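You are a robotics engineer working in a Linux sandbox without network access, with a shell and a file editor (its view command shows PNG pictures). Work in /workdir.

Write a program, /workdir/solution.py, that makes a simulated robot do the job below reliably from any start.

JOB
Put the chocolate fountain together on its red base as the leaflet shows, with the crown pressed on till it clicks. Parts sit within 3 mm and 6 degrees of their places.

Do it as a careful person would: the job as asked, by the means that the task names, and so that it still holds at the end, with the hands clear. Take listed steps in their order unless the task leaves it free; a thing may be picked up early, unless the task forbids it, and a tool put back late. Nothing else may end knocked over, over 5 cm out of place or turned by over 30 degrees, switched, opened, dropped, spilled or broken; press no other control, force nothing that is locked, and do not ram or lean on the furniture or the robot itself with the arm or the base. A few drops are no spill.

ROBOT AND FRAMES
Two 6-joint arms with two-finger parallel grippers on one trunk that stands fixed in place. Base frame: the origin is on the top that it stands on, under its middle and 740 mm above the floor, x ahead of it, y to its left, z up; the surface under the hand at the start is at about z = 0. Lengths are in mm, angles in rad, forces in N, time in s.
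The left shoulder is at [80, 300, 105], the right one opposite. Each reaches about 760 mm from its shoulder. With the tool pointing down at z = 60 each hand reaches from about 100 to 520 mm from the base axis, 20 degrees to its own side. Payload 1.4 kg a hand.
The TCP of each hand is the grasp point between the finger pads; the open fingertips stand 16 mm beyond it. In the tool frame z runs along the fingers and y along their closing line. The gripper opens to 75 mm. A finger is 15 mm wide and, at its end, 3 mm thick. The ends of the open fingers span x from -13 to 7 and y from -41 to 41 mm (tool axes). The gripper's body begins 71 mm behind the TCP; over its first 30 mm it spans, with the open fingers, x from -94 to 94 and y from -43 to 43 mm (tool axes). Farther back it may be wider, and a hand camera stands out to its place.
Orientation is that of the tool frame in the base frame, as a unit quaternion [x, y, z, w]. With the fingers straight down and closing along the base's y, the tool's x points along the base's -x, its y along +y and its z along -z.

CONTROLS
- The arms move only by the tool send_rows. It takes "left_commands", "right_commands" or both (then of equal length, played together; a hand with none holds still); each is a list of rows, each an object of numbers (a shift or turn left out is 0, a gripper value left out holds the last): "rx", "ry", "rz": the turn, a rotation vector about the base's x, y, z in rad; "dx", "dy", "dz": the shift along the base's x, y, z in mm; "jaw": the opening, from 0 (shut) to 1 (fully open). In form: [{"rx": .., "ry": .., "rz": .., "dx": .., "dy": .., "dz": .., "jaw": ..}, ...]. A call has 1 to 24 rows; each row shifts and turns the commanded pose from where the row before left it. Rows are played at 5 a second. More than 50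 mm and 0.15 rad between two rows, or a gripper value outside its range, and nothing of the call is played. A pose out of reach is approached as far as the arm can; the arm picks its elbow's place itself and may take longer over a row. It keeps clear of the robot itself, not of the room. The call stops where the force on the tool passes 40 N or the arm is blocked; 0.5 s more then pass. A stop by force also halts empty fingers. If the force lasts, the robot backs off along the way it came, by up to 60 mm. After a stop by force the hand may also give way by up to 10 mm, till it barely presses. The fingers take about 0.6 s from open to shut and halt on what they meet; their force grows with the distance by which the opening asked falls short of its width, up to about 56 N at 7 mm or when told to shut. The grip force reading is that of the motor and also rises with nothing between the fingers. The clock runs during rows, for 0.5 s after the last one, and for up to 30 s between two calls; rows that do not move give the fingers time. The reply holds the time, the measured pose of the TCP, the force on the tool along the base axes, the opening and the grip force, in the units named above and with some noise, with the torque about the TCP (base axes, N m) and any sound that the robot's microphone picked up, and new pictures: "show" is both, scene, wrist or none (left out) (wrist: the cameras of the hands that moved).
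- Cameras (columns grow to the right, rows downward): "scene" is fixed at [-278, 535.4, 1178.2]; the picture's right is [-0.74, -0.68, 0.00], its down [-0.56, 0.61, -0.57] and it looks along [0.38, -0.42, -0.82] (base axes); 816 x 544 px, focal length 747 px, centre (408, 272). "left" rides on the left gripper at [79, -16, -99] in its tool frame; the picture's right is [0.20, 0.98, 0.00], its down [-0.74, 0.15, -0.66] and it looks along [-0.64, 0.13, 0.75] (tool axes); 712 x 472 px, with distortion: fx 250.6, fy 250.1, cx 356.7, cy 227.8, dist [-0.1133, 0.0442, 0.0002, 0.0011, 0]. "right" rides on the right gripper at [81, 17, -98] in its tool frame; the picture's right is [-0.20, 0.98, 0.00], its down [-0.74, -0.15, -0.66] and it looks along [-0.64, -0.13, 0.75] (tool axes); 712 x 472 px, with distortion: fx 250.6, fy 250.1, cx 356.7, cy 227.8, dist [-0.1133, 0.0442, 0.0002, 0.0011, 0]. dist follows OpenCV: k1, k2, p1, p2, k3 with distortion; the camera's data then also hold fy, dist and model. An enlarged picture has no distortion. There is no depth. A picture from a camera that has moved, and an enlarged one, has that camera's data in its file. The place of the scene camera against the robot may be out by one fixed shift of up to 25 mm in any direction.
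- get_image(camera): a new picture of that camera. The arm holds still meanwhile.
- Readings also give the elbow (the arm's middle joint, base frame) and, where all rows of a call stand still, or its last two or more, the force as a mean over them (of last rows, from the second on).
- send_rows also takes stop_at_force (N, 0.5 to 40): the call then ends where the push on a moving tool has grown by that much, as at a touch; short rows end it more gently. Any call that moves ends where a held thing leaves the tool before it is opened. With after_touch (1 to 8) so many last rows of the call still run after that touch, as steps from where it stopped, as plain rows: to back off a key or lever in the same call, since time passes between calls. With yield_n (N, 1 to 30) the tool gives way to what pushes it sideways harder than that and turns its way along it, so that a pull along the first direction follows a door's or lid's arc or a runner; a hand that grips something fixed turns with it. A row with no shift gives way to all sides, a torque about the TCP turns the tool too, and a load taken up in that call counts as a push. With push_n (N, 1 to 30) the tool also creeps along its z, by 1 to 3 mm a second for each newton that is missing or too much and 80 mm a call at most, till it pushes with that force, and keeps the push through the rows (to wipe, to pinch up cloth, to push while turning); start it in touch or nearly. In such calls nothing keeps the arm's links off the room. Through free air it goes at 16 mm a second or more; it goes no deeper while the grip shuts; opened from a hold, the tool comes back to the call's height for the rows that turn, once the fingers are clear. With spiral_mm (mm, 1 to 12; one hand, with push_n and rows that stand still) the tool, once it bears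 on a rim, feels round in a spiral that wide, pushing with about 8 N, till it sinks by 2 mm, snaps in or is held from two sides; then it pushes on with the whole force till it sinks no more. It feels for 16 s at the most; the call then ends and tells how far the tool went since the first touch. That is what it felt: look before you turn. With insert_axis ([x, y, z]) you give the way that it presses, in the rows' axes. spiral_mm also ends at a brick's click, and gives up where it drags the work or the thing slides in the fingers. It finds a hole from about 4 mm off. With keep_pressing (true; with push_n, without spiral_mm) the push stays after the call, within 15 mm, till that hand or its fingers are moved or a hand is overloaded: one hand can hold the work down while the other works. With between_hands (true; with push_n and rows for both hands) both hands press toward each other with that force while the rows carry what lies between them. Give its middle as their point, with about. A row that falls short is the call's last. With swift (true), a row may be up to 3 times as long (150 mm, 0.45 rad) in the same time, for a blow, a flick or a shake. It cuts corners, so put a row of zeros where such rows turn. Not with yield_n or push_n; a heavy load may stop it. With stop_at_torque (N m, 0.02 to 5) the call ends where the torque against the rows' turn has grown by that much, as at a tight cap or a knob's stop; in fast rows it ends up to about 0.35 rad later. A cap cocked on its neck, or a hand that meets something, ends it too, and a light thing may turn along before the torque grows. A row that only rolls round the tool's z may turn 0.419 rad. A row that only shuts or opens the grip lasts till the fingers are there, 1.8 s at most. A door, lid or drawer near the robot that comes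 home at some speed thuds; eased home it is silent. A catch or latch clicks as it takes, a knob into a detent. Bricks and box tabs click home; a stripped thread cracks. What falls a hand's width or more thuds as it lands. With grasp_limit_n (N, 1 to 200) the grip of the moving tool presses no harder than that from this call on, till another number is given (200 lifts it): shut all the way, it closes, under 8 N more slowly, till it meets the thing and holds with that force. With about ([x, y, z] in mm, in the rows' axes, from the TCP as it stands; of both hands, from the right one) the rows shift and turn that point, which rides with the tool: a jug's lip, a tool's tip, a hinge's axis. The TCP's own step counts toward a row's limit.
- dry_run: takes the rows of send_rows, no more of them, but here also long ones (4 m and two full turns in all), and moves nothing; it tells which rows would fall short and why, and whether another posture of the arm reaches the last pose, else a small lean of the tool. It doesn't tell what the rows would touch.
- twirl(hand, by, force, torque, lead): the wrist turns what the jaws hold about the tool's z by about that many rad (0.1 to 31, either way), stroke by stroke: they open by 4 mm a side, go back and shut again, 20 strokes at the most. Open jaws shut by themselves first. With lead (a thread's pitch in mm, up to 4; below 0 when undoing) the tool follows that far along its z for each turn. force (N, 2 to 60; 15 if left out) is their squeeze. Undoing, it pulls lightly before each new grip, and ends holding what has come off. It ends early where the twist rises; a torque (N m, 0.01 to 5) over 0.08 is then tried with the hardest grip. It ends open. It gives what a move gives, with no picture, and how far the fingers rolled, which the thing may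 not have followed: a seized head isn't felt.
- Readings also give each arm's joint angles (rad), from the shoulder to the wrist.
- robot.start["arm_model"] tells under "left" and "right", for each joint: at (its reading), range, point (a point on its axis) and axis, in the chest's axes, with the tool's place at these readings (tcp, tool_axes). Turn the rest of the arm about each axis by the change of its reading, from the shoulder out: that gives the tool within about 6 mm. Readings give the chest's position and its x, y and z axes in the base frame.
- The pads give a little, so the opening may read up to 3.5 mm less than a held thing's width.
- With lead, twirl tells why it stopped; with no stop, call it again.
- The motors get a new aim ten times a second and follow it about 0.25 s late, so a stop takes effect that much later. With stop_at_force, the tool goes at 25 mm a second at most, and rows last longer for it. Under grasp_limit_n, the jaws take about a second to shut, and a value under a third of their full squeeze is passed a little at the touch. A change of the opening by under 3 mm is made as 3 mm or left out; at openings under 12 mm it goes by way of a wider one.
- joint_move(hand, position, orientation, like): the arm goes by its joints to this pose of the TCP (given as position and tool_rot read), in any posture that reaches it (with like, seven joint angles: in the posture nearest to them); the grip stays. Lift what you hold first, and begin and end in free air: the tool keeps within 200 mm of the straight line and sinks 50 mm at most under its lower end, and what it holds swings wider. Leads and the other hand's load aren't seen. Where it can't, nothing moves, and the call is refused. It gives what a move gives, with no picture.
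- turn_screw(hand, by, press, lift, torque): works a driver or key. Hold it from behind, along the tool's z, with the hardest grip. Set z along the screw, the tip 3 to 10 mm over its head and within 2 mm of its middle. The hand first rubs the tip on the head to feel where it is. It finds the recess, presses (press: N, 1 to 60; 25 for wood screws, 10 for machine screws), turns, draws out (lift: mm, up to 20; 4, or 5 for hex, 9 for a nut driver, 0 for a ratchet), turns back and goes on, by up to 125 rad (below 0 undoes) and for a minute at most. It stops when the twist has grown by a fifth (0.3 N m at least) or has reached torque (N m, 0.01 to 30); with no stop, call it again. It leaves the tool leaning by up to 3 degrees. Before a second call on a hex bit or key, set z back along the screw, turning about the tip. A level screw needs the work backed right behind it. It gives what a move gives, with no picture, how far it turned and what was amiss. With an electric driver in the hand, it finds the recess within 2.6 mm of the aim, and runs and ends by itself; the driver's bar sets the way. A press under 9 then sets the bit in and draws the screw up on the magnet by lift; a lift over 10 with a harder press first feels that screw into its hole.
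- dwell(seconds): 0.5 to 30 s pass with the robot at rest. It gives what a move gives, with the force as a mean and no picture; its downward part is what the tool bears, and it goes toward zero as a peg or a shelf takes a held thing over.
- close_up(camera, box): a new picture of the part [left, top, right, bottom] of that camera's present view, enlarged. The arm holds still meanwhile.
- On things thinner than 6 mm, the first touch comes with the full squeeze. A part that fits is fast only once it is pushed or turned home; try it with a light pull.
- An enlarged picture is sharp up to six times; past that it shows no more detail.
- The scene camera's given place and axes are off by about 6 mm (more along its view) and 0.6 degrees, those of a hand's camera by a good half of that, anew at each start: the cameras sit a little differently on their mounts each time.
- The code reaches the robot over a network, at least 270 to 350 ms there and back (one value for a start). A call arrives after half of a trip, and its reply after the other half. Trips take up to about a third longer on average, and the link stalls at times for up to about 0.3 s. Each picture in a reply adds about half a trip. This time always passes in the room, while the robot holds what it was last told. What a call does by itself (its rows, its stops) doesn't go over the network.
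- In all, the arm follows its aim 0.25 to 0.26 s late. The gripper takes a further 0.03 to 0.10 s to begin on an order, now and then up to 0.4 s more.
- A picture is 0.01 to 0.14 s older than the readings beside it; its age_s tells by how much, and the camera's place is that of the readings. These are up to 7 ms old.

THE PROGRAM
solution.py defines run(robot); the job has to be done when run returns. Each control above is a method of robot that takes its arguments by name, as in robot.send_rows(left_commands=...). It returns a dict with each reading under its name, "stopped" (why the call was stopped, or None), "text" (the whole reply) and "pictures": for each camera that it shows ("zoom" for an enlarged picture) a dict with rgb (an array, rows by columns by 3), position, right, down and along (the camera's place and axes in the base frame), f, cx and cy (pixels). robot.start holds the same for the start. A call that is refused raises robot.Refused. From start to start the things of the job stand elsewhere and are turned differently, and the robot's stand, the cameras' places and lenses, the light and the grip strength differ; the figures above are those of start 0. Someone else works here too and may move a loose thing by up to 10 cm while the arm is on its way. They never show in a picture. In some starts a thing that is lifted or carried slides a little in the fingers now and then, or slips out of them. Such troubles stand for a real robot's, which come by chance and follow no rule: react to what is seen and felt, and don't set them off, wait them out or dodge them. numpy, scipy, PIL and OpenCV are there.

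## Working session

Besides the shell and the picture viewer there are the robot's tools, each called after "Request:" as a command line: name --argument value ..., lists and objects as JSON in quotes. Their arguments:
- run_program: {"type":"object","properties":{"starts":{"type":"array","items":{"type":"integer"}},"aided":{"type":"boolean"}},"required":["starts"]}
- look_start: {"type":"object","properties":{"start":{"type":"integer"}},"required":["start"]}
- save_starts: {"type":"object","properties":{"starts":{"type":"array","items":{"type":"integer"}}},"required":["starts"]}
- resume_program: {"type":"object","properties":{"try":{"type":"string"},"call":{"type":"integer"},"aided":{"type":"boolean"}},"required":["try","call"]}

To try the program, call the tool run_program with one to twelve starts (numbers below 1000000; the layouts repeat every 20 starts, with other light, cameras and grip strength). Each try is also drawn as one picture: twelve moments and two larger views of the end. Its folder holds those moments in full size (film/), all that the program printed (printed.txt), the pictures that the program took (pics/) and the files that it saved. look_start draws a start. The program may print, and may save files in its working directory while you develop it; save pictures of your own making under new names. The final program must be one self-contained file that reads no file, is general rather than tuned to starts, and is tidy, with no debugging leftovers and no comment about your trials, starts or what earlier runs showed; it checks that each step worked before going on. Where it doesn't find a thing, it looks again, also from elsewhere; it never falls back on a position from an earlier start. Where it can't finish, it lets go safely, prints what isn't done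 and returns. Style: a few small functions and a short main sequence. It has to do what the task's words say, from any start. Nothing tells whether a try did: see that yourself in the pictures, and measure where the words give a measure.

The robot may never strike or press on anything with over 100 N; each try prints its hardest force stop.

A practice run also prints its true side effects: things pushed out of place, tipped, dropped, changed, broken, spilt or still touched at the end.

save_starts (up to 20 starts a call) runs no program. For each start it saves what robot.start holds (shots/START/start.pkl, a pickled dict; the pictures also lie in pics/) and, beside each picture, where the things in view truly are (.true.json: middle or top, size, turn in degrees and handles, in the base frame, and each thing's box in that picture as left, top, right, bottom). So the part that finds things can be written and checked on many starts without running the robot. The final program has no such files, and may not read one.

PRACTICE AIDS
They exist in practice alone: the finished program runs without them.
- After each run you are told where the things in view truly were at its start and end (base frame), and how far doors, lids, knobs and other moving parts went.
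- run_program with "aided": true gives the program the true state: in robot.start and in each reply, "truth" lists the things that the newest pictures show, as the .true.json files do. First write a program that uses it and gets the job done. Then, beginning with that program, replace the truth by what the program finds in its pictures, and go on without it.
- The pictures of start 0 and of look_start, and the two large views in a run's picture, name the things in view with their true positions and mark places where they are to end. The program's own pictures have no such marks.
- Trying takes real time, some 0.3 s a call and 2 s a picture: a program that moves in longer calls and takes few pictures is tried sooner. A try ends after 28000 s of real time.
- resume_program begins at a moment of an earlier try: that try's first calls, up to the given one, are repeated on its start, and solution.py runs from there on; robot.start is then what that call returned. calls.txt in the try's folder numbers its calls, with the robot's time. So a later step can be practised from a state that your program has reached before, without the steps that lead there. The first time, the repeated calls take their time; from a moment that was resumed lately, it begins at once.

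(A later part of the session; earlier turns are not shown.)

```bash
cd /workdir/dev; ls -la; wc -l p*.py harness.py; cat p1_geom.py
```

```text
total 280
drwxr-xr-x 3 agent agent  4096 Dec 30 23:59 .
drwxr-xr-x 7 agent agent  4096 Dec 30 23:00 ..
drwxr-xr-x 2 agent agent  4096 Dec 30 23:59 __pycache__
-rw-r--r-- 1 agent agent  6103 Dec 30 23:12 ba.py
-rwxr-xr-x 1 agent agent   120 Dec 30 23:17 build.sh
-rw-r--r-- 1 agent agent  1702 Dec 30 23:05 cam0.py
-rw-r--r-- 1 agent agent  3002 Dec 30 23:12 cams.pkl
-rw-r--r-- 1 agent agent   252 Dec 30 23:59 ed.py
-rw-r--r-- 1 agent agent  3659 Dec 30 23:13 fing.py
-rw-r--r-- 1 agent agent  5725 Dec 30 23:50 harness.py
-rw-r--r-- 1 agent agent  1013 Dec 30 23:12 joff.py
-rw-r--r-- 1 agent agent  2149 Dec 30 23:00 kin.py
-rw-r--r-- 1 agent agent  1772 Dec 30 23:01 lib0.py
-rw-r--r-- 1 agent agent 11458 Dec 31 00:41 p1_geom.py
-rw-r--r-- 1 agent agent 11175 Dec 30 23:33 p2_view.py
-rw-r--r-- 1 agent agent  7727 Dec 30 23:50 p3_arm.py
-rw-r--r-- 1 agent agent  9845 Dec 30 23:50 p4_world.py
-rw-r--r-- 1 agent agent  8330 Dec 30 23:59 p5_plan.py
-rw-r--r-- 1 agent agent 13658 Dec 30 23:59 p6_job.py
-rw-r--r-- 1 agent agent  2829 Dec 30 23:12 prof.pkl
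-rw-r--r-- 1 agent agent  2638 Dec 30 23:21 refit.py
-rw-r--r-- 1 agent agent  1467 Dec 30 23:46 rf.py
-rw-r--r-- 1 agent agent   176 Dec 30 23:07 scene8.npy
-rw-r--r-- 1 agent agent  1004 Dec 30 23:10 shapes0.py
-rw-r--r-- 1 agent agent 10281 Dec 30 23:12 shots.pkl
-rw-r--r-- 1 agent agent  1199 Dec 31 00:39 show.py
-rw-r--r-- 1 agent agent 62193 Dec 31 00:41 sol.py
-rw-r--r-- 1 agent agent  1642 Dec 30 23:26 t_aug.py
-rw-r--r-- 1 agent agent  1505 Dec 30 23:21 t_base.py
-rw-r--r-- 1 agent agent  1339 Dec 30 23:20 t_dbg.py
-rw-r--r-- 1 agent agent  1094 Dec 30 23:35 t_plan.py
-rw-r--r-- 1 agent agent  1330 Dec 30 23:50 t_side.py
-rw-r--r-- 1 agent agent   945 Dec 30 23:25 t_steps.py
-rw-r--r-- 1 agent agent  2302 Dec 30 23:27 t_survey.py
-rw-r--r-- 1 agent agent  2038 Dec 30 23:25 tools.py
-rw-r--r-- 1 agent agent   955 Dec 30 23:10 util.py
-rw-r--r-- 1 agent agent  8239 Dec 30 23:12 vis.py
  250 p1_geom.py
  213 p2_view.py
  153 p3_arm.py
  192 p4_world.py
  154 p5_plan.py
  297 p6_job.py
   94 harness.py
 1353 total
"""Put the chocolate fountain together on its red base, in the leaflet's order.

Every part is round, so it is found and followed by fitting its outline in the hand cameras' pictures.
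One Kalman filter holds the parts' poses together with the arms' and cameras' errors.
Lengths are in mm, angles in rad, poses are 4 x 4 matrices, twists are (shift, turn).
"""
from collections import namedtuple
from itertools import product

import cv2
import numpy as np
from scipy.spatial import ConvexHull
from scipy.spatial.distance import cdist
from scipy.spatial.transform import Rotation

DEG = np.pi / 180
UP = np.array([0.0, 0.0, 1.0])
TRAY_FLOOR, LEAFLET_FOOT = 5.0, 455.0
WORK_AREA = np.array([[120.0, -600.0], [500.0, 740.0]])


class Trouble(Exception):
    """A step did not work."""


class Slipped(Trouble):
    """The held part has left the fingers."""


# ---------------------------------------------------------------- geometry

def unit(v):
    return v / np.maximum(np.linalg.norm(v, axis=-1, keepdims=True), 1e-9)


def frame(R=np.eye(3), p=(0, 0, 0)):
    R, p = np.asarray(R), np.asarray(p)
    T = np.zeros(np.broadcast_shapes(R.shape[:-2], p.shape[:-1]) + (4, 4))
    T[..., :3, :3], T[..., :3, 3], T[..., 3, 3] = R, p, 1
    return T


def inv(T):
    return np.linalg.inv(T)


def spun(T, D):
    return D @ np.swapaxes(T[..., :3, :3], -1, -2)


def moved(T, P):
    return spun(T, P) + T[..., None, :3, 3]


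def turn(w):
    return Rotation.from_rotvec(w).as_matrix()


def nudged(T, twist):
    return frame(turn(twist[..., 3:]) @ T[..., :3, :3], T[..., :3, 3] + twist[..., :3])


def twist_between(A, B):
    R = B[..., :3, :3] @ np.swapaxes(A[..., :3, :3], -1, -2)
    return np.concatenate([B[..., :3, 3] - A[..., :3, 3], Rotation.from_matrix(R).as_rotvec()], -1)


def raised(T, height):
    return T @ frame(p=height * UP)


def upright(T, height):
    """The pose T stood up straight at that height, with its turn about the vertical kept."""
    return frame(turn(np.arctan2(T[1, 0], T[0, 0]) * UP), [T[0, 3], T[1, 3], height])


def hold(yaw, dip):
    """Tool axes with the closing line level: the fingers point along yaw and dip below the horizon."""
    z = np.stack([np.cos(yaw) * np.cos(dip), np.sin(yaw) * np.cos(dip), -np.sin(dip) + 0 * yaw], -1)
    y = np.stack([-np.sin(yaw), np.cos(yaw), 0 * yaw], -1) + 0 * z
    return np.stack([np.cross(y, z), y, z], -1)


def line(A, B, count=12):
    return nudged(A, np.linspace(0, 1, count + 1)[1:, None] * twist_between(A, B))


def lever(offset, R=np.eye(3)):
    """Matrix that carries a twist given in axes R to the point that lies offset from its pivot."""
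    return np.block([[R, np.cross(R.T, offset).T], [np.zeros((3, 3)), R]])


def spread(xy, z, tilt, yaw=0.0):
    return np.array([xy, xy, z, tilt * DEG, tilt * DEG, yaw * DEG])


# ---------------------------------------------------------------- shapes

class Lathe:
    """A solid of revolution. Profile rows are (radius, height, how clearly that corner shows)."""
    turns, loose_yaw = [0.0], 0.1

    def __init__(self, colour, profile, tint=0.6):
        self.colour, self.tint = colour, tint
        self.r, self.z, self.crease = np.array(profile, float).T
        self.dr, self.dz = np.diff(self.r), np.diff(self.z)
        self.normal = unit(np.column_stack([self.dz, -self.dr]))
        self.radius, self.height = self.r.max(), self.z.max()
        self.middle = UP * self.height / 2
        self.drums = [(r, z) for r, z in zip(self.r, self.z) if not ((self.r >= r) & (self.z >= z) & (self.r + self.z > r + z)).any()]

    def outline(self, eye, step):
        """Points, directions and weights of the lines that an eye at that place would see."""
        far, bearing = np.hypot(*eye[:2]), np.arctan2(eye[1], eye[0])
        lines = [self.ring(i, far, eye[2], step) for i in range(1, len(self.r) - 1)]
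        lines += [self.flank(i, far, eye[2], step, side) for i in range(len(self.dr)) for side in (-1, 1)]
        P, D, W = map(np.concatenate, zip(*lines))
        R = turn(bearing * UP).T
        return P @ R, D @ R, W

    def ring(self, i, far, high, step):
        r, z, (before, after) = self.r[i], self.z[i], self.normal[i - 1:i + 1]
        count = int(np.clip(2 * np.pi * r / step, 10, 160))
        a = (np.arange(count) + 0.5) * 2 * np.pi / count
        faces = [n[0] * (far * np.cos(a) - r) + n[1] * (high - z) > 0 for n in (before, after)]
        convex = before[0] * after[1] > before[1] * after[0]
        W = np.where(faces[0] != faces[1], 1.0 * convex, self.crease[i] * faces[0])
        W = W * min(1, 2 * np.pi * r / step / count)
        c, s, W = np.cos(a[W > 0]), np.sin(a[W > 0]), W[W > 0]
        return np.column_stack([r * c, r * s, z + 0 * c]), np.column_stack([-s, c, 0 * c]), W

    def flank(self, i, far, high, step, side):
        out, up = self.normal[i]
        c = (self.r[i] - up * (high - self.z[i]) / max(out, 1e-6)) / far
        count = round(np.hypot(self.dr[i], self.dz[i]) / step) if out > 0.05 and abs(c) < 1 else 0
        t = (np.arange(count)[:, None] + 0.5) / max(count, 1)
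        radial = np.array([c, side * np.sqrt(max(1 - c * c, 0)), 0])
        along = radial * self.dr[i] + UP * self.dz[i]
        return radial * self.r[i] + UP * self.z[i] + t * along, unit(along) + 0 * t, np.ones(count)

    def hides(self, eye, P):
        """Which points lie behind this solid."""
        d, r0, z0, dr, dz = P - eye, self.r[:-1], self.z[:-1], self.dr, self.dz
        m, s = r0 * dz + dr * (eye[2] - z0), dr * d[:, 2:]
        A = (d[:, :2] ** 2).sum(1)[:, None] * dz * dz - s * s + 1e-12
        B = (d[:, :2] @ eye[:2])[:, None] * dz * dz - m * s
        square = B * B - A * (eye[:2] @ eye[:2] * dz * dz - m * m)
        t = (np.multiply.outer([-1, 1], np.sqrt(np.maximum(square, 0))) - B) / A
        x, y, z = (eye[k] + t * d[:, k:k + 1] for k in range(3))
        u = np.where(dz == 0, np.hypot(x, y) - r0, z - z0) / np.where(dz == 0, dr, dz)
        before = (t > 0) & (t < 1 - 1.5 / np.linalg.norm(d, axis=1)[:, None])
        return (((square > 0) | (dz == 0)) & before & (u >= 0) & (u <= 1)).any((0, 2))

    def distance(self, P):
        r, z = np.hypot(P[..., :1], P[..., 1:2]) - self.r[:-1], P[..., 2:] - self.z[:-1]
        u = np.clip((r * self.dr + z * self.dz) / (self.dr ** 2 + self.dz ** 2), 0, 1)
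        return np.hypot(r - u * self.dr, z - u * self.dz).min(-1)

    def skin(self):
        """Points spread over the outer surface."""
        heights = np.linspace(0, self.height, int(self.height / 15) + 2)
        top = self.z.argmax() + 1
        radii = [max(12, self.r[np.abs(self.z - z) < 9].max(initial=0), np.interp(z, self.z[1:top], self.r[1:top]))
                 for z in heights]
        return np.array([[r * np.cos(a), r * np.sin(a), z] for r, z in zip(radii, heights)
                         for a in np.linspace(0, 2 * np.pi, int(r / 5) + 4, endpoint=False)])


class Screw(Lathe):
    """A lathe shape with one right-handed flight round it."""
    FLIGHT, PITCH, THICK, FROM, TO = 11.5, 18.3, 1.4, 26.0, 154.0
    turns, loose_yaw = np.arange(4) * np.pi / 2, 25.0

    def __init__(self, colour, profile):
        super().__init__(colour, profile)
        self.drums = [(self.FLIGHT, self.height)]

    def outline(self, eye, step):
        count = int((self.TO - self.FROM) / self.PITCH * 2 * np.pi * self.FLIGHT / step / 1.3)
        z = np.linspace(self.FROM, self.TO, count)
        a, rise = 2 * np.pi * (z - self.FROM) / self.PITCH, self.PITCH / (2 * np.pi * self.FLIGHT)
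        out, along = np.column_stack([np.cos(a), np.sin(a), 0 * a]), np.column_stack([-np.sin(a), np.cos(a), rise + 0 * a])
        P = self.FLIGHT * out + z[:, None] * UP
        P[:, 2] -= self.THICK / 2 * np.sign(((eye - P) * out).sum(1) * ((eye - P) * np.cross(out, along)).sum(1))
        broadside = np.linalg.norm(np.cross(unit(eye - P), unit(along)), axis=1)
        core = super().outline(eye, step)
        weight = core[2] * np.where((core[0][:, 2] > self.FROM) & (core[0][:, 2] < self.TO), 0.4, 1)
        return np.vstack([core[0], P]), np.vstack([core[1], unit(along)]), np.r_[weight, 0.7 * broadside ** 2]


class Hull:
    """A convex solid, grown by a margin."""

    def __init__(self, points, margin):
        self.planes = ConvexHull(points).equations - [0, 0, 0, margin]

    def hides(self, eye, P):
        pace = (P - eye) @ self.planes[:, :3].T
        t = -(self.planes @ np.append(eye, 1)) / np.where(np.abs(pace) < 1e-9, 1e-9, pace)
        return np.where(pace < 0, t, 0).max(1) < np.where(pace > 0, t, 1).min(1).clip(None, 1)


class Fingers:
    """The two fingers at an opening, in the tool frame. Their outline tells where the hand camera sits."""
    EDGE = np.array([[6.6, 23.1, -48.4], [6.7, 7.4, -10.9], [6.4, 2.6, 16], [6.4, 0, 16], [-4.7, 0, 16],
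                     [-18.2, 0.1, 1], [-37.2, 1.5, -20], [-51.9, 2.5, -36]])
    SOLID = np.array([[7, 0, 16], [-5, 0, 16], [7, 3, 16], [7, 0, -66], [7, 24, -66], [7, 24, -48],
                      [-88, 0, -66], [-88, 24, -66]])
    colour, tint, middle = "dark", 0.0, np.zeros(3)

    def __init__(self, opening):
        self.sides = [(np.array([1, s, 1]), np.array([0, s * opening / 2, 0])) for s in (-1, 1)]

    def outline(self, eye, step):
        P, D = [], []
        for mirror, shift in self.sides:
            corners = self.EDGE * mirror + shift
            for a, b in zip(corners, corners[1:]):
                count = max(2, round(np.linalg.norm(b - a) / step))
                P += [a + (b - a) * (k + 0.5) / count for k in range(count)]
                D += [unit(b - a)] * count
        return np.array(P), np.array(D), np.ones(len(P))

    def hides(self, eye, P):
        return np.zeros(len(P), bool)

    def solids(self, margin):
        body = [[x, y, z] for x in (10, -94) for y in (-62, 62) for z in (-61, -200)]
        return [Hull(body, margin)] + [Hull(self.SOLID * m + s, margin) for m, s in self.sides]


def tier(radius):
    return Lathe("pale", [(18, 18, 0), (radius - 1.5, 0, 0), (radius, 0, 1), (radius - 2, 6, 0), (0.61 * radius + 8.25, 17, 0),
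                          (20.5, 24, 0.5), (20.5, 34, 1), (16.5, 34, 1), (16.5, 18, 1), (18, 18, 0)])


BASE = Lathe("red", [(0, 0, 0), (65.2, 0, 0), (73, 8, 0), (75, 12.6, 0), (73.6, 30.6, 0), (72, 52, 0), (64.3, 65.8, 0),
                     (62.6, 67.4, 0), (56, 68, 0), (56, 70, 1), (12, 70, 0.3), (12, 88, 0.3), (10, 90, 0.3),
                     (4, 90, 0.3), (4, 106, 0.3), (2, 108, 0.3), (0, 108, 0)], tint=0.1)
BASIN = Lathe("pale", [(12.3, 0, 0), (52.5, 0, 0), (61.3, 4.3, 0), (79.2, 34.1, 0), (84, 36, 1), (84, 38, 1),
                       (77.5, 38, 1), (59, 7, 0), (51, 4, 0), (16.7, 4, 0.3), (16.7, 18, 0.5), (15.2, 19.6, 0.5),
                       (12.3, 19.6, 1), (12.3, 0, 0)])
AUGER = Screw("pale", [(4.4, 0, 0), (10, 0, 1), (10, 21, 1), (4.4, 21, 0), (4.4, 165, 1), (0, 165, 0)])
TOWER = Lathe("pale", [(17, 0, 0), (21.6, 0, 1), (21.6, 64.3, 0.5), (20.5, 65.3, 0.5), (16, 65.3, 0.5),
                       (16, 188, 0.5), (14.5, 190, 0.5), (12.7, 190, 1), (12.7, 66, 0)])
SLEEVE = Lathe("red", [(17, 0, 0), (20.5, 0, 1), (20.5, 30, 1), (17, 30, 1), (17, 0, 0)], tint=0.9)
CROWN = Lathe("pale", [(16.5, 0, 0), (20.5, 0, 1), (20.5, 17, 0), (27, 26, 0.3), (27, 30, 1), (24.9, 30, 1),
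                       (18, 19.5, 0.5), (12, 19.5, 1), (12, 17, 0.5), (16.5, 17, 0), (16.5, 0, 0)])
TIERS = LARGE, MIDDLE, SMALL = tier(58), tier(48), tier(39)
```

```bash
cd /workdir/dev; cat p6_job.py
```

```text
# ---------------------------------------------------------------- the job

# grip: height of the fingertips above the part's foot. standoff: (back, up) from where the hand comes in.
# hover, seat: heights of the foot on the carrier before lowering and at home.
# gates: where each narrow fit begins, as the foot's height on the carrier and the entering edge's on the part.
Job = namedtuple("Job", "part carrier grip width opening dips standoff hover gates seat")
FROM_ABOVE, FROM_BEHIND = (20, 75), (75, 10)
# Offsets (forward, aside) at which an entry is tried. A blocked wrist gives way forward, so they lie behind the axis.
ENTRIES = [(-1, 0), (-1.7, 0), (-1, 0.8), (-1, -0.8), (-0.3, 0), (-2.4, 0), (-1, 0), (0.5, 0)]
OUTLOOKS = [(0, 185, 220, 69), (45, 185, 220, 69), (45, 220, 265, 56), (0, 220, 265, 56), (-35, 185, 220, 69),
            (-35, 220, 265, 56), (22, 250, 245, 66), (70, 200, 245, 62), (-60, 200, 245, 62), (20, 300, 280, 56)]


def leaflet():
    """The base, and the steps of the leaflet in their order."""
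    base, tower = Part("base", BASE, floor=0.0), Part("tower", TOWER)
    return base, [
        Job(Part("basin", BASIN), base, 6, 33.4, 62, (42, 39), FROM_ABOVE, 125, [(90, 0)], 70),
        Job(Part("auger", AUGER), base, 78, 23, 52, (36, 31), FROM_BEHIND, 128, [(108, 0)], 90),
        Job(tower, base, 80, 32, 62, (29, 25, 20), FROM_BEHIND, 270, [(179, 65), (89.5, 0)], 72),
        Job(Part("large tier", LARGE), tower, 27, 41, 70, (33,), FROM_ABOVE, 208, [(172, 18)], 47),
        Job(Part("first sleeve", SLEEVE), tower, 19, 41, 66, (37,), FROM_ABOVE, 208, [(190, 0)], 81),
        Job(Part("middle tier", MIDDLE), tower, 26, 41, 70, (37, 34), FROM_ABOVE, 208, [(172, 18)], 93),
        Job(Part("second sleeve", SLEEVE), tower, 16, 41, 66, (41, 38), FROM_ABOVE, 208, [(190, 0)], 127),
        Job(Part("small tier", SMALL), tower, 26, 41, 70, (37, 34), FROM_ABOVE, 208, [(172, 18)], 139),
        Job(Part("crown", CROWN), tower, 21, 54, 75, (52, 47, 42, 37), FROM_ABOVE, 208, [(190, 0)], 173)]


def wake(world):
    """Lift both hands above the parts, and find from its own fingers where each camera sits."""
    for arm in world.arms:
        arm.follow(line(arm.hand, frame(hold(0.0, 45 * DEG), arm.hand[:3, 3] + [10, 0, 170])))
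    for arm in world.arms:
        for bearing in (0, -20, 20, -40):
            travel(world, arm, outlook(arm, bearing, 220, 265, 56))
            fingers = Fingers(arm.opening).outline(None, 10)[0]
            if world.measure(arm, world.picture(arm, moved(arm.hand, fingers)), None):
                break


def survey(world, needed):
    """Look round with both hands until these parts are found."""
    for some in (OUTLOOKS[:2], OUTLOOKS[2:5], OUTLOOKS[5:]):
        for arm, where in product(world.arms, some):
            if all(part.pose is not None for part in needed):
                return
            if where is some[0]:
                park(world, world.other(arm))
            travel(world, arm, outlook(arm, *where))
            view = world.picture(arm)
            world.observe(arm, view)
            world.discover(arm, view)
    lost = [part.name for part in needed if part.pose is None]
    if lost:
        raise Trouble("cannot find the " + ", ".join(lost))


def span(part, low, high, radius=None):
    """Points round a stretch of a part's axis, in the base frame."""
    radius = radius or part.shape.radius
    return moved(part.place, np.array([[radius * np.cos(a), radius * np.sin(a), z]
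                                       for z in (low, high) for a in np.arange(8) * np.pi / 4]))


def sight(world, arm, part, points=None):
    """Measure in a new picture; the part is sought a little wider if it isn't where expected. True if it is seen."""
    view = world.picture(arm, points)
    if part in world.observe(arm, view):
        return True
    cov = world.cov
    world.shake(part, spread(6, 8, 5, part.shape.loose_yaw) if part.holder else spread(10, 1, 0.5))
    if world.measure(arm, view, part):
        return True
    world.cov = cov
    return False


def sees_stack(world, arm):
    fits = world.observe(arm, world.picture(arm))
    return sum(fits[part].support for part in world.stack() if part in fits) > 30


def take(world, job, arm, dip, yaw):
    """Close in on a part, looking at each stage, then grip and lift it. Tells whether it is held."""
    part = job.part

    def stage(share):
        return backed(gripping(job, part.pose[:3, 3], yaw, dip), *(share * np.array(job.standoff)))

    park(world, world.other(arm))
    arm.jaws(job.opening)
    travel(world, arm, stage(1))
    for share in (1, 0.4, 0):
        arm.settle(stage(share), FINGERTIP, 4 if share else 1.5, tries=3)
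        world.shake(part, spread(1.5, 0.1, 0.1, 0.1))
        if not sight(world, arm, part, None if share == 1 else span(part, 0, job.grip + 30)):
            arm.follow(line(arm.hand, stage(1)))
            part.pose = None
            return False
    arm.settle(stage(0), FINGERTIP, 0.8)
    arm.jaws(0)
    world.put(part, inv(arm.hand) @ part.pose, spread(1.5, 1, 1.5, part.shape.loose_yaw / 3), holder=arm)
    arm.load, arm.least_opening = part, job.width - 9
    arm.shove(np.r_[40 * UP, 0, 0, 0], pace=4)
    return holds(world, arm, job)


def holds(world, arm, job):
    world.shake(job.part, spread(0.7, 2, 1.5, job.part.shape.loose_yaw / 10))
    return abs(arm.opening - job.width) < 7 and sight(world, arm, job.part, span(job.part, 0, job.grip + 25))


class Fitting:
    """Brings a held part down its carrier's axis, while the other hand's camera watches from the side."""

    def __init__(self, world, job, arm, dip, yaw):
        self.world, self.job, self.arm, self.yaw, self.axes = world, job, arm, yaw, hold(yaw, dip)
        self.ahead = np.cross(self.axes[:, 1], UP)
        self.eyes, self.free, self.bias, self.lead = [arm], [], np.zeros(3), 0.0

    def pose(self, height):
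        """The tool pose that has the part's foot at that height on the axis."""
        held, carrier = self.job.part.pose, self.job.carrier.pose
        R = turn(np.cross(self.axes @ held[:3, 2], carrier[:3, 2])) @ self.axes
        return frame(R, raised(carrier, height)[:3, 3] + self.bias - R @ held[:3, 3])

    @property
    def point(self):
        """The middle of the edge that enters next, in the tool frame."""
        return raised(self.job.part.pose, self.lead)[:3, 3]

    @property
    def height(self):
        return (inv(self.job.carrier.pose) @ self.job.part.place)[2, 3]

    @property
    def miss(self):
        return self.arm.miss(self.pose(self.height), self.point)

    @property
    def push(self):
        """The force read in the direction in which a blocked part pushes the hand: up, and back along the fingers."""
        return self.arm.force @ unit(UP - 0.5 * self.ahead)

    def approach(self):
        """Carry the part over its carrier, and bring the other hand to watch."""
        world, job, arm = self.world, self.job, self.arm
        travel(world, arm, backed(self.pose(job.hover + 10), 45, 0))
        world.shake(world.parts[0], spread(1.5, 0.1, 0.1))
        world.shake(job.carrier, spread(0.1, 0.1, 0.3 * (job.carrier is not world.parts[0])))
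        if not holds(world, arm, job):
            raise Trouble("lost")
        watcher = world.other(arm)
        if not sees_stack(world, arm):
            travel(world, watcher, overlook(watcher, world.parts[0].pose[:3, 3]))
            if not sees_stack(world, watcher):
                raise Trouble("stack lost")
        arm.settle(self.pose(job.hover), self.point, 2, tries=3)
        place = side_view(world, watcher, raised(job.carrier.pose, job.gates[-1][0])[:3, 3], self.yaw)
        if place is not None:
            watcher.jaws(75)
            travel(world, watcher, place)
            world.observe(watcher, world.picture(watcher))
            self.eyes.append(watcher)

    def look(self):
        world, job, height = self.world, self.job, self.height
        world.shake(job.part, spread(0.5, 1, 0.8, job.part.shape.loose_yaw / 10))
        points = np.vstack([span(job.part, 0, min(job.part.shape.height, 110)), span(job.carrier, height - 55, height, 25)])
        if not any([sight(world, eye, job.part, points) for eye in self.eyes]):
            raise Trouble(f"lost sight of the {job.part.name}")

    def align(self, height, within):
        """Hold the part at a height, and correct by sight till it is on the axis."""
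        for _ in range(3):
            self.arm.settle(self.pose(height), self.point, 1.5, tries=3)
            before = self.miss
            self.look()
            if np.linalg.norm((self.miss - before)[:2]) < within + 0.5:
                break
        self.arm.settle(self.pose(height), self.point, within)

    def step(self, down, slack):
        """Command a step down the axis, steering out what the hand is off by more than slack."""
        height, miss = self.height, self.miss
        steer = miss * [0.6, 0.6, 0, 0.3, 0.3, 0.3]
        steer[:2] *= max(0, 1 - slack / (np.linalg.norm(miss[:2]) + 1e-6))
        onward = self.arm.miss(self.pose(height - down), self.point) - miss
        return self.arm.shove(onward + steer, self.point, max(down / 2.5, 1.5))

    def lower(self, end, step, slack, limit=9):
        """Go down step by step to a height (True), or till the part pushes back by more than limit (False)."""
        for _ in range(60):
            height = self.height
            if height < end + 0.8:
                return True
            down = np.clip(height - end, 1.3, step)
            if self.step(down, slack):
                break
            if self.height > self.job.gates[0][0] - 1 or height - self.height > 8:
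                self.free.append(self.push)
            excess = self.push - np.median(self.free[-5:])
            if excess > limit * (1 if height - self.height < 0.7 * down else 1.6):
                break
        return False

    def thread(self, gate, lead):
        """Get the part's next edge past the start of a narrow fit, trying round about if sight is not enough."""
        self.lead = lead
        self.lower(gate + 7, 12, 0.3)
        for forward, aside in ENTRIES:
            self.bias = forward * self.ahead + aside * np.cross(UP, self.ahead)
            self.align(gate + 5, 0.6)
            through = self.lower(gate + 0.5, 2, 0.2) and self.lower(gate - 4, 1.3, 0.2, 5)
            self.bias = self.bias * 0.4
            through = through and self.lower(gate - 9, 2.5, 0.3, 7)
            if not through:
                self.arm.shove(np.r_[(gate + 8 - self.height) * UP, 0, 0, 0], pace=3)
            self.look()
            if through and self.height < gate - 5 and np.linalg.norm(self.miss[3:]) < 5 * DEG:
                self.bias = np.zeros(3)
                return
        raise Trouble(f"the {self.job.part.name} does not go on")

    def sink(self):
        """Lower the threaded part to its seat; where it binds, ease off and straighten it."""
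        seat = self.job.seat
        for _ in range(4):
            if self.lower(seat + 8, 10, 0.6) and self.lower(seat, 3, 0.6, 6) or self.height < seat + 3:
                return
            self.arm.shove(np.r_[5 * UP, 0, 0, 0])
            self.look()
            self.arm.settle(self.pose(self.height), self.point, 0.8, tries=3)

    def press(self):
        """Push the part home. Tells whether it clicked."""
        arm, clicks, free = self.arm, self.arm.clicks, self.arm.force[2]
        for _ in range(20):
            if self.step(1.5, 0.4) or arm.clicks > clicks or abs(arm.force[2] - free) > 33:
                break
        arm.shove(np.r_[max((arm.reading - arm.aim)[2, 3] - 2, 0) * UP, 0, 0, 0])
        return arm.clicks > clicks


def put_on(world, job, arm, dip, yaw):
    """Thread the held part on and lower it to its seat."""
    fitting = Fitting(world, job, arm, dip, yaw)
    fitting.approach()
    fitting.align(job.hover, 1.0)
    for gate in job.gates:
        fitting.thread(*gate)
    if job.part.shape is CROWN:
        fitting.press()
    else:
        fitting.sink()
    return fitting


def let_go(world, job, fitting):
    """Open, draw back, and see whether the part sits at its place."""
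    part, arm = job.part, fitting.arm
    seat = frame(upright(part.place, 0)[:3, :3], raised(job.carrier.pose, job.seat)[:3, 3])
    arm.load = None
    arm.jaws(job.opening)
    world.put(part, seat, spread(0.5, 3, 1.2, part.shape.loose_yaw / 2), carrier=job.carrier)
    arm.follow(line(arm.hand, backed(arm.hand, *(FROM_ABOVE if part.shape is BASIN else (50, 14)))), pace=10)
    seen = [sight(world, eye, part, span(part, -25, min(part.shape.height, 120))) for eye in fitting.eyes[::-1]]
    sits = inv(job.carrier.pose) @ part.pose
    return any(seen) and abs(sits[2, 3] - job.seat) < 2.5 and sits[2, 2] > np.cos(5 * DEG)


def assemble(world, job):
    for _ in range(4):
        survey(world, [job.part])
        arm, dip, take_yaw, give_yaw = choose_grasp(world, job)
        if take(world, job, arm, dip, take_yaw):
            if not let_go(world, job, put_on(world, job, arm, dip, give_yaw)):
                raise Trouble(f"the {job.part.name} is not seated")
            if job.part.shape is TOWER:
                world.parts[2].covered = True
            return
        if arm.load:
            raise Trouble("not held")
    raise Trouble(f"cannot take the {job.part.name}")


def run(robot):
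    base, jobs = leaflet()
    world = World(robot, [base] + [job.part for job in jobs])
    wake(world)
    survey(world, world.parts)
    for job in jobs:
        assemble(world, job)
    for arm in world.arms:
        park(world, arm)
```

```bash
cd /workdir/dev; cat p3_arm.py p4_world.py
```

```text
# ---------------------------------------------------------------- arms

JOINTS = [0, 1, 3, 4, 5, 6]


class Chain:
    """An arm's kinematics in the base frame, for many postures at once."""

    def __init__(self, model, chest):
        self.rest, self.limits = np.array(model["at"])[JOINTS], np.array(model["range"])[JOINTS]
        self.points = moved(chest, np.array(model["point"])[JOINTS])
        self.axes = spun(chest, unit(np.array(model["axis"])[JOINTS]))
        self.tool = chest @ frame(Rotation.from_matrix(np.transpose(model["tool_axes"])).as_matrix(), model["tcp"])
        self.foot = self.points[0] * [1, 1, 0]

    def forward(self, q):
        """Tool pose, and each joint's point and axis."""
        T, points, axes = frame(p=np.zeros(q.shape[:-1] + (3,))), [], []
        for k, (point, axis) in enumerate(zip(self.points, self.axes)):
            points.append(moved(T, point[None])[..., 0, :])
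            axes.append(spun(T, axis[None])[..., 0, :])
            R = turn((q[..., k:k + 1] - self.rest[k]) * axis)
            T = T @ frame(R, point - R @ point)
        return T @ self.tool, np.stack(points, -2), np.stack(axes, -2)

    def jacobian(self, q, about=None):
        T, points, axes = self.forward(q)
        about = T[..., None, :3, 3] if about is None else about
        return T, np.swapaxes(np.concatenate([np.cross(axes, about - points), axes], -1), -1, -2)

    def solve(self, T):
        """Joint angles for tool poses, and by how much they miss."""
        wrist = T[..., :3, 3] - 185 * T[..., :3, 2] - self.foot
        q = np.zeros(T.shape[:-2] + (6,)) + [0, 0.2, 1.6, 0.3, np.pi / 2, 0]
        q[..., 0] = self.rest[0] + self.axes[0, 2] * np.arctan2(wrist[..., 1], wrist[..., 0])
        scale = np.array([1, 1, 1, 200, 200, 200])
        for _ in range(30):
            here, J = self.jacobian(q)
            miss, J = twist_between(here, T) * scale, J * scale[:, None]
            Jt = np.swapaxes(J, -1, -2)
            step = np.linalg.solve(Jt @ J + 30 * np.eye(6), Jt @ miss[..., None])[..., 0]
            step /= np.maximum(1, np.abs(step).max(-1, keepdims=True) / 0.45)
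            q, last = np.clip(q + step, *self.limits.T), q
            if np.abs(q - last).max() < 2e-4:
                break
        return q, np.linalg.norm(miss, axis=-1)


class Arm:
    """One arm: its readings, its commanded pose, and the errors that turn readings into true poses."""

    def __init__(self, robot, side, index):
        start = robot.start
        self.robot, self.side, self.index = robot, side, index
        self.chain = Chain(start["arm_model"][side], frame(np.transpose(start["chest axes"]), start["chest position"]))
        self.offsets, self.shift, self.travelled = np.zeros(6), np.zeros(3), np.zeros(6)
        self.load, self.least_opening, self.clicks = None, 0.0, 0
        self.q = np.array(start[side + "_joint angles"])[JOINTS]
        self.read(start)
        self.aim, self.lens = self.reading, View(start["pictures"][side])
        self.given_mount = self.mount = inv(self.reading) @ self.lens.given

    def read(self, reply):
        side = self.side
        q = np.array(reply[side + "_joint angles"])[JOINTS]
        self.travelled += np.abs(q - self.q)
        self.q, self.opening = q, reply[side + "_opening"]
        self.reading = frame(Rotation.from_quat(reply[side + "_tool_rot"]).as_matrix(), reply[side + "_position"])
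        self.force = np.array(reply[side + "_wrist_force"])
        self.clicks += "click" in reply.get("text", "").lower()

    def correction(self, q):
        """What turns a read tool pose into the true one, at these read joint angles."""
        return frame(p=self.shift) @ self.chain.forward(q + self.offsets)[0] @ inv(self.chain.forward(q)[0])

    @property
    def hand(self):
        return self.correction(self.q) @ self.reading

    @property
    def camera(self):
        return self.hand @ self.mount

    def postures(self, poses):
        """True joint angles for true tool poses, and the room that is left to the joints' ends."""
        q, miss = self.chain.solve(frame(p=-self.shift) @ poses)
        low, high = self.chain.limits.T
        room = np.minimum(q - self.offsets - low, high - q + self.offsets).min(-1)
        stretch = np.abs(q[..., 2] - self.offsets[2] - low[2])
        return q, np.where(miss < 1, np.minimum(room, stretch - 0.1), -miss / 100)

    def as_read(self, poses):
        return inv(self.correction(self.postures(poses)[0] - self.offsets)) @ poses

    def play(self, aims, jaw=None, rest=1, **options):
        """Command these read poses, one per row. Returns why the arm was stopped, if it was."""
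        aims = [*aims] + [aims[-1] if len(aims) else self.aim] * rest
        for first in range(0, len(aims), 24):
            rows = []
            for aim in aims[first:first + 24]:
                rows.append(dict(zip(("dx", "dy", "dz", "rx", "ry", "rz"), map(float, twist_between(self.aim, aim)))))
                if jaw is not None:
                    rows[-1]["jaw"] = float(np.clip(jaw / 75, 0, 1))
                self.aim = aim
            reply = self.robot.send_rows(**{self.side + "_commands": rows}, **options)
            self.read(reply)
            if reply["stopped"]:
                self.read(self.robot.dwell(seconds=1))
                self.aim = self.reading
            if self.load and self.opening < self.least_opening:
                raise Slipped(f"the {self.load.name} slipped out of the fingers")
            if reply["stopped"]:
                return reply["stopped"]

    def follow(self, poses, pace=28.0):
        """Move through true tool poses that lie close together, easing in and out."""
        way = np.concatenate([self.aim[None], self.as_read(poses)])
        steps = twist_between(way[:-1], way[1:])
        cost = np.maximum(np.linalg.norm(steps[:, :3], axis=1) / pace, np.linalg.norm(steps[:, 3:], axis=1) / 0.09)
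        clock = np.concatenate([[0], np.cumsum(cost + 1e-6)])
        t = np.linspace(0, 1, int(1.25 * clock[-1]) + 3)[1:]
        at = np.interp(t - 0.04 * np.sin(2 * np.pi * t), clock / clock[-1], np.arange(len(way)))
        k = np.minimum(at.astype(int), len(steps) - 1)
        stopped = self.play(nudged(way[k], steps[k] * (at - k)[:, None]))
        if stopped:
            raise Trouble(f"the {self.side} arm was stopped: {stopped}")

    def miss(self, pose, point):
        """The twist, about a point that rides with the tool, from the read pose to a true pose."""
        at = frame(p=point)
        return twist_between(self.reading @ at, self.as_read(pose[None])[0] @ at)

    def shove(self, twist, point=np.zeros(3), pace=6.0):
        """Shift the command by a twist about a point that rides with the tool."""
        at = frame(p=point)
        count = int(max(np.linalg.norm(twist[:3]) / pace, np.linalg.norm(twist[3:]) / 0.04)) + 1
        return self.play(line(self.aim @ at, nudged(self.aim @ at, twist), count) @ inv(at))

    def settle(self, pose, point, within, tries=8):
        """Go to a near pose, adding to the command what friction and sag leave over."""
        added = np.zeros(6)
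        for k in range(tries):
            miss = self.miss(pose, point)
            sizes = np.array([np.linalg.norm(miss[:2]), abs(miss[2]) - 1, np.linalg.norm(miss[3:]) / DEG - 0.2])
            twist = miss * np.repeat(np.where(sizes > 2.5, 1, 0.75) * (sizes > 0.6 * within), [2, 1, 3])
            added += twist * (k > 0)
            if sizes.max() < within or np.linalg.norm(added[:3]) > 10 or self.shove(twist, point, 5 + sizes.max() / 5):
                break

    def jaws(self, opening):
        if abs(opening - self.opening) > 2:
            self.play([], jaw=opening, rest=4)


# ---------------------------------------------------------------- what is where

Offer = namedtuple("Offer", "score part pose")


class Part:
    """A part's shape and its pose: in the base frame, or in the tool frame of the arm that holds it."""

    def __init__(self, name, shape, floor=TRAY_FLOOR):
        self.name, self.shape, self.floor = name, shape, floor
        self.pose = self.holder = self.index = self.carrier = None
        self.floor_doubt, self.covered = 0.3, False

    @property
    def place(self):
        return self.holder.hand @ self.pose if self.holder else self.pose

    def rides_on(self, other):
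        return self is other or self.carrier is not None and self.carrier.rides_on(other)


class World:
    """The filter. For each arm it holds joint offsets, a shift and the camera's mount; for each part a pose."""
    ARM_DOUBT = np.r_[0.7 * DEG, [1.3 * DEG] * 2, [2.5 * DEG] * 3, [5.0] * 3, [4.0] * 3, [0.3 * DEG] * 3]

    def __init__(self, robot, parts):
        self.robot, self.parts = robot, parts
        self.arms = [Arm(robot, side, np.arange(15) + 15 * k) for k, side in enumerate(("left", "right"))]
        for k, part in enumerate(parts):
            part.index = np.arange(6) + 30 + 6 * k
        self.cov = np.diag(np.r_[self.ARM_DOUBT, self.ARM_DOUBT, np.ones(6 * len(parts))] ** 2)

    def known(self):
        return [part for part in self.parts if part.pose is not None]

    def stack(self):
        return [part for part in self.known() if part.rides_on(self.parts[0])]

    def other(self, arm):
        return self.arms[arm is self.arms[0]]

    def shake(self, part, sigma):
        """Allow for a part having moved by about sigma in its own axes, together with all that it carries."""
        root = np.zeros((len(self.cov), 6))
        for rider in self.known():
            if rider.rides_on(part):
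                root[rider.index] = lever((rider.pose - part.pose)[:3, 3], part.pose[:3, :3]) * sigma
        self.cov = self.cov + root @ root.T

    def put(self, part, pose, sigma, holder=None, carrier=None):
        """Set a part's pose anew; it shares the error of its carrier."""
        part.pose, part.holder, part.carrier = pose, holder, carrier
        change = np.eye(len(self.cov))
        change[part.index] = 0
        if carrier:
            change[np.ix_(part.index, carrier.index)] = lever((pose - carrier.pose)[:3, 3])
        self.cov = change @ self.cov @ change.T
        self.shake(part, sigma)

    def influence(self, arm, part, T):
        """How each state moves a pose T that the arm's camera sees: of a part, or of the hand's own fingers."""
        S, seen = np.zeros((6, len(self.cov))), arm.mount[:3, :3].T
        S[:, arm.index[9:]] = -lever(T[:3, 3], seen)
        if part is None:
            return S
        to_camera = lever(np.zeros(3), arm.camera[:3, :3].T)
        S[:, part.index] = to_camera @ lever(np.zeros(3), part.holder.hand[:3, :3]) if part.holder else to_camera
        for mover, sign in ((arm, -1), (part.holder, 1)):
            if mover:
                J = mover.chain.jacobian(mover.q + mover.offsets, part.place[:3, 3] - mover.shift)[1]
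                S[:, mover.index[:9]] += sign * to_camera @ np.hstack([J, np.eye(6, 3)])
        return S

    def correct(self, change):
        for arm in self.arms:
            d = change[arm.index]
            arm.offsets, arm.shift, arm.mount = arm.offsets + d[:6], arm.shift + d[6:9], nudged(arm.mount, d[9:])
        for part in self.known():
            part.pose = nudged(part.pose, change[part.index])

    def seen_pose(self, arm, part):
        return inv(arm.mount) if part is None else inv(arm.camera) @ part.place

    def blockers(self, arm, part):
        """Everything else that may hide a part, or the fingers, with its pose in the camera's frame."""
        solids = [(other.shape, self.seen_pose(arm, other)) for other in self.known() if other is not part]
        for owner in self.arms if part else []:
            margin = 6 if owner is not arm else 0.7 if part is arm.load else 2
            solids += [(hull, inv(arm.camera) @ owner.hand) for hull in Fingers(owner.opening).solids(margin)]
        return solids

    def expect(self, arm, part):
        """A part's pose as the camera should see it, how the states move it, and its covariance."""
        T = self.seen_pose(arm, part)
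        S = self.influence(arm, part, T)
        blur, depth = 0.05 + np.linalg.norm(T[:3, 3]) ** 2 / 3e5, np.r_[0.007 * T[:3, 3], 0, 0, 0]
        noise = np.diag([blur] * 3 + [0.1 * DEG] * 3) ** 2 + np.outer(depth, depth) * (part is not None)
        return T, S, S @ self.cov @ S.T + noise

    def fit(self, arm, view, part):
        T, _, cov = self.expect(arm, part)
        shape = Fingers(arm.opening) if part is None else part.shape
        return best_fit(view, shape, T, cov, self.blockers(arm, part))

    def accept(self, arm, part, fit):
        T, S, cov = self.expect(arm, part)
        gain = self.cov @ S.T
        self.correct(gain @ np.linalg.solve(cov, twist_between(T, fit.pose)))
        self.cov = self.cov - gain @ np.linalg.solve(np.eye(6) + fit.information @ cov, fit.information) @ gain.T
        self.cov = (self.cov + self.cov.T) / 2

    def picture(self, arm, points=None):
        """A new picture from an arm's camera; given points, it is enlarged to hold just those."""
        if points is None:
            picture = self.robot.get_image(camera=arm.side)["pictures"][arm.side]
        else:
            box = arm.lens.box(moved(inv(arm.camera), points))
            picture = self.robot.close_up(camera=arm.side, box=box)["pictures"]["zoom"]
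        view = View(picture)
        arm.reading = view.given @ inv(arm.given_mount)
        for each in self.arms:
            way, index = np.minimum(each.travelled, 1.0) ** 0.7, each.index[:9]
            drift = np.r_[(0.01 + 0.1 * way.max() + 0.25 * way) * DEG, [0.03 + 0.8 * way.max()] * 3]
            self.cov[index, index] += drift ** 2
            each.travelled = np.zeros(6)
        return view

    def measure(self, arm, view, part):
        """Fit one part, or the fingers, and take the fit in if it is good."""
        fit = self.fit(arm, view, part)
        if fit is None or not fit.good():
            return None
        self.accept(arm, part, fit)
        return fit

    def observe(self, arm, view, parts=None):
        """Measure these parts, or all that are near, the largest in the picture first. Returns the good fits."""
        def extent(part):
            T = self.seen_pose(arm, part)
            return visible_outline(view, part.shape, T, [], 12)[0][2].sum() * (np.linalg.norm(T[:3, 3]) < 520)
        sizes = {part: extent(part) for part in parts or self.known() if not part.covered}
        order = sorted((part for part in sizes if sizes[part] > 4), key=sizes.get, reverse=True)
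        fits = {part: self.measure(arm, view, part) for part in order}
        return {part: fit for part, fit in fits.items() if fit}

    def vacant(self, part, pose):
        return all(np.linalg.norm((other.pose - pose)[:2, 3]) > 0.7 * (other.shape.radius + part.shape.radius)
                   for other in self.known() if other is not part and not other.holder)

    def stand(self, arm, part, pose):
        """Put a part where a search with this arm's camera found it."""
        slack = 6 + 500 * np.sqrt(np.diag(self.cov)[arm.index[3]])
        self.put(part, pose, spread(slack, part.floor_doubt, 0.1, part.shape.loose_yaw))

    def try_place(self, arm, view, part, pose):
        """The fit of an unplaced part, were it standing about there, and the pose that this would give it."""
        cov = self.cov
        self.stand(arm, part, pose)
        fit = self.fit(arm, view, part)
        part.pose, self.cov = None, cov
        if fit and fit.quality > 0.2 and fit.share > 0.55:
            return Offer(fit.likeness, part, upright(arm.camera @ fit.pose, part.floor))

    def discover(self, arm, view):
        """Search a picture for the parts whose place is unknown, and confirm each match in an enlarged one."""
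        def wanted():
            return {part.shape: part for part in self.parts[::-1] if part.pose is None}
        offers = [self.try_place(arm, view, part, pose) for part in wanted().values()
                  for pose in likely_places(view, arm.camera, part.shape, part.floor) if self.vacant(part, pose)]
        offers = sorted((offer for offer in offers if offer and offer.score > 0.3), key=lambda offer: -offer.score)
        while offers:
            spot = offers[0].pose
            rivals = [offer for offer in offers if np.linalg.norm((offer.pose - spot)[:3, 3]) < 25]
            offers = [offer for offer in offers if np.linalg.norm((offer.pose - spot)[:3, 3]) >= 25]
            rivals = {offer.part.shape: offer.pose for offer in rivals[::-1]}
            if any(shape in TIERS for shape in rivals):
                rivals = {shape: spot for shape in TIERS} | rivals
            rivals = {wanted()[shape]: pose for shape, pose in rivals.items() if shape in wanted()}
            if any(self.vacant(part, pose) for part, pose in rivals.items()):
                self.confirm(arm, rivals)

    def confirm(self, arm, rivals):
        """Decide in an enlarged picture which of these parts, if any, stands at its supposed pose."""
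        view = self.picture(arm, np.vstack([moved(pose, part.shape.skin()) for part, pose in rivals.items()]))
        offers = [self.try_place(arm, view, part, pose) for part, pose in rivals.items()]
        best = max(filter(None, offers), key=lambda offer: offer.score, default=None)
        if best and best.score > 0.42 and self.vacant(best.part, best.pose):
            self.stand(arm, best.part, best.pose)
            if not self.measure(arm, view, best.part):
                best.part.pose = None
```

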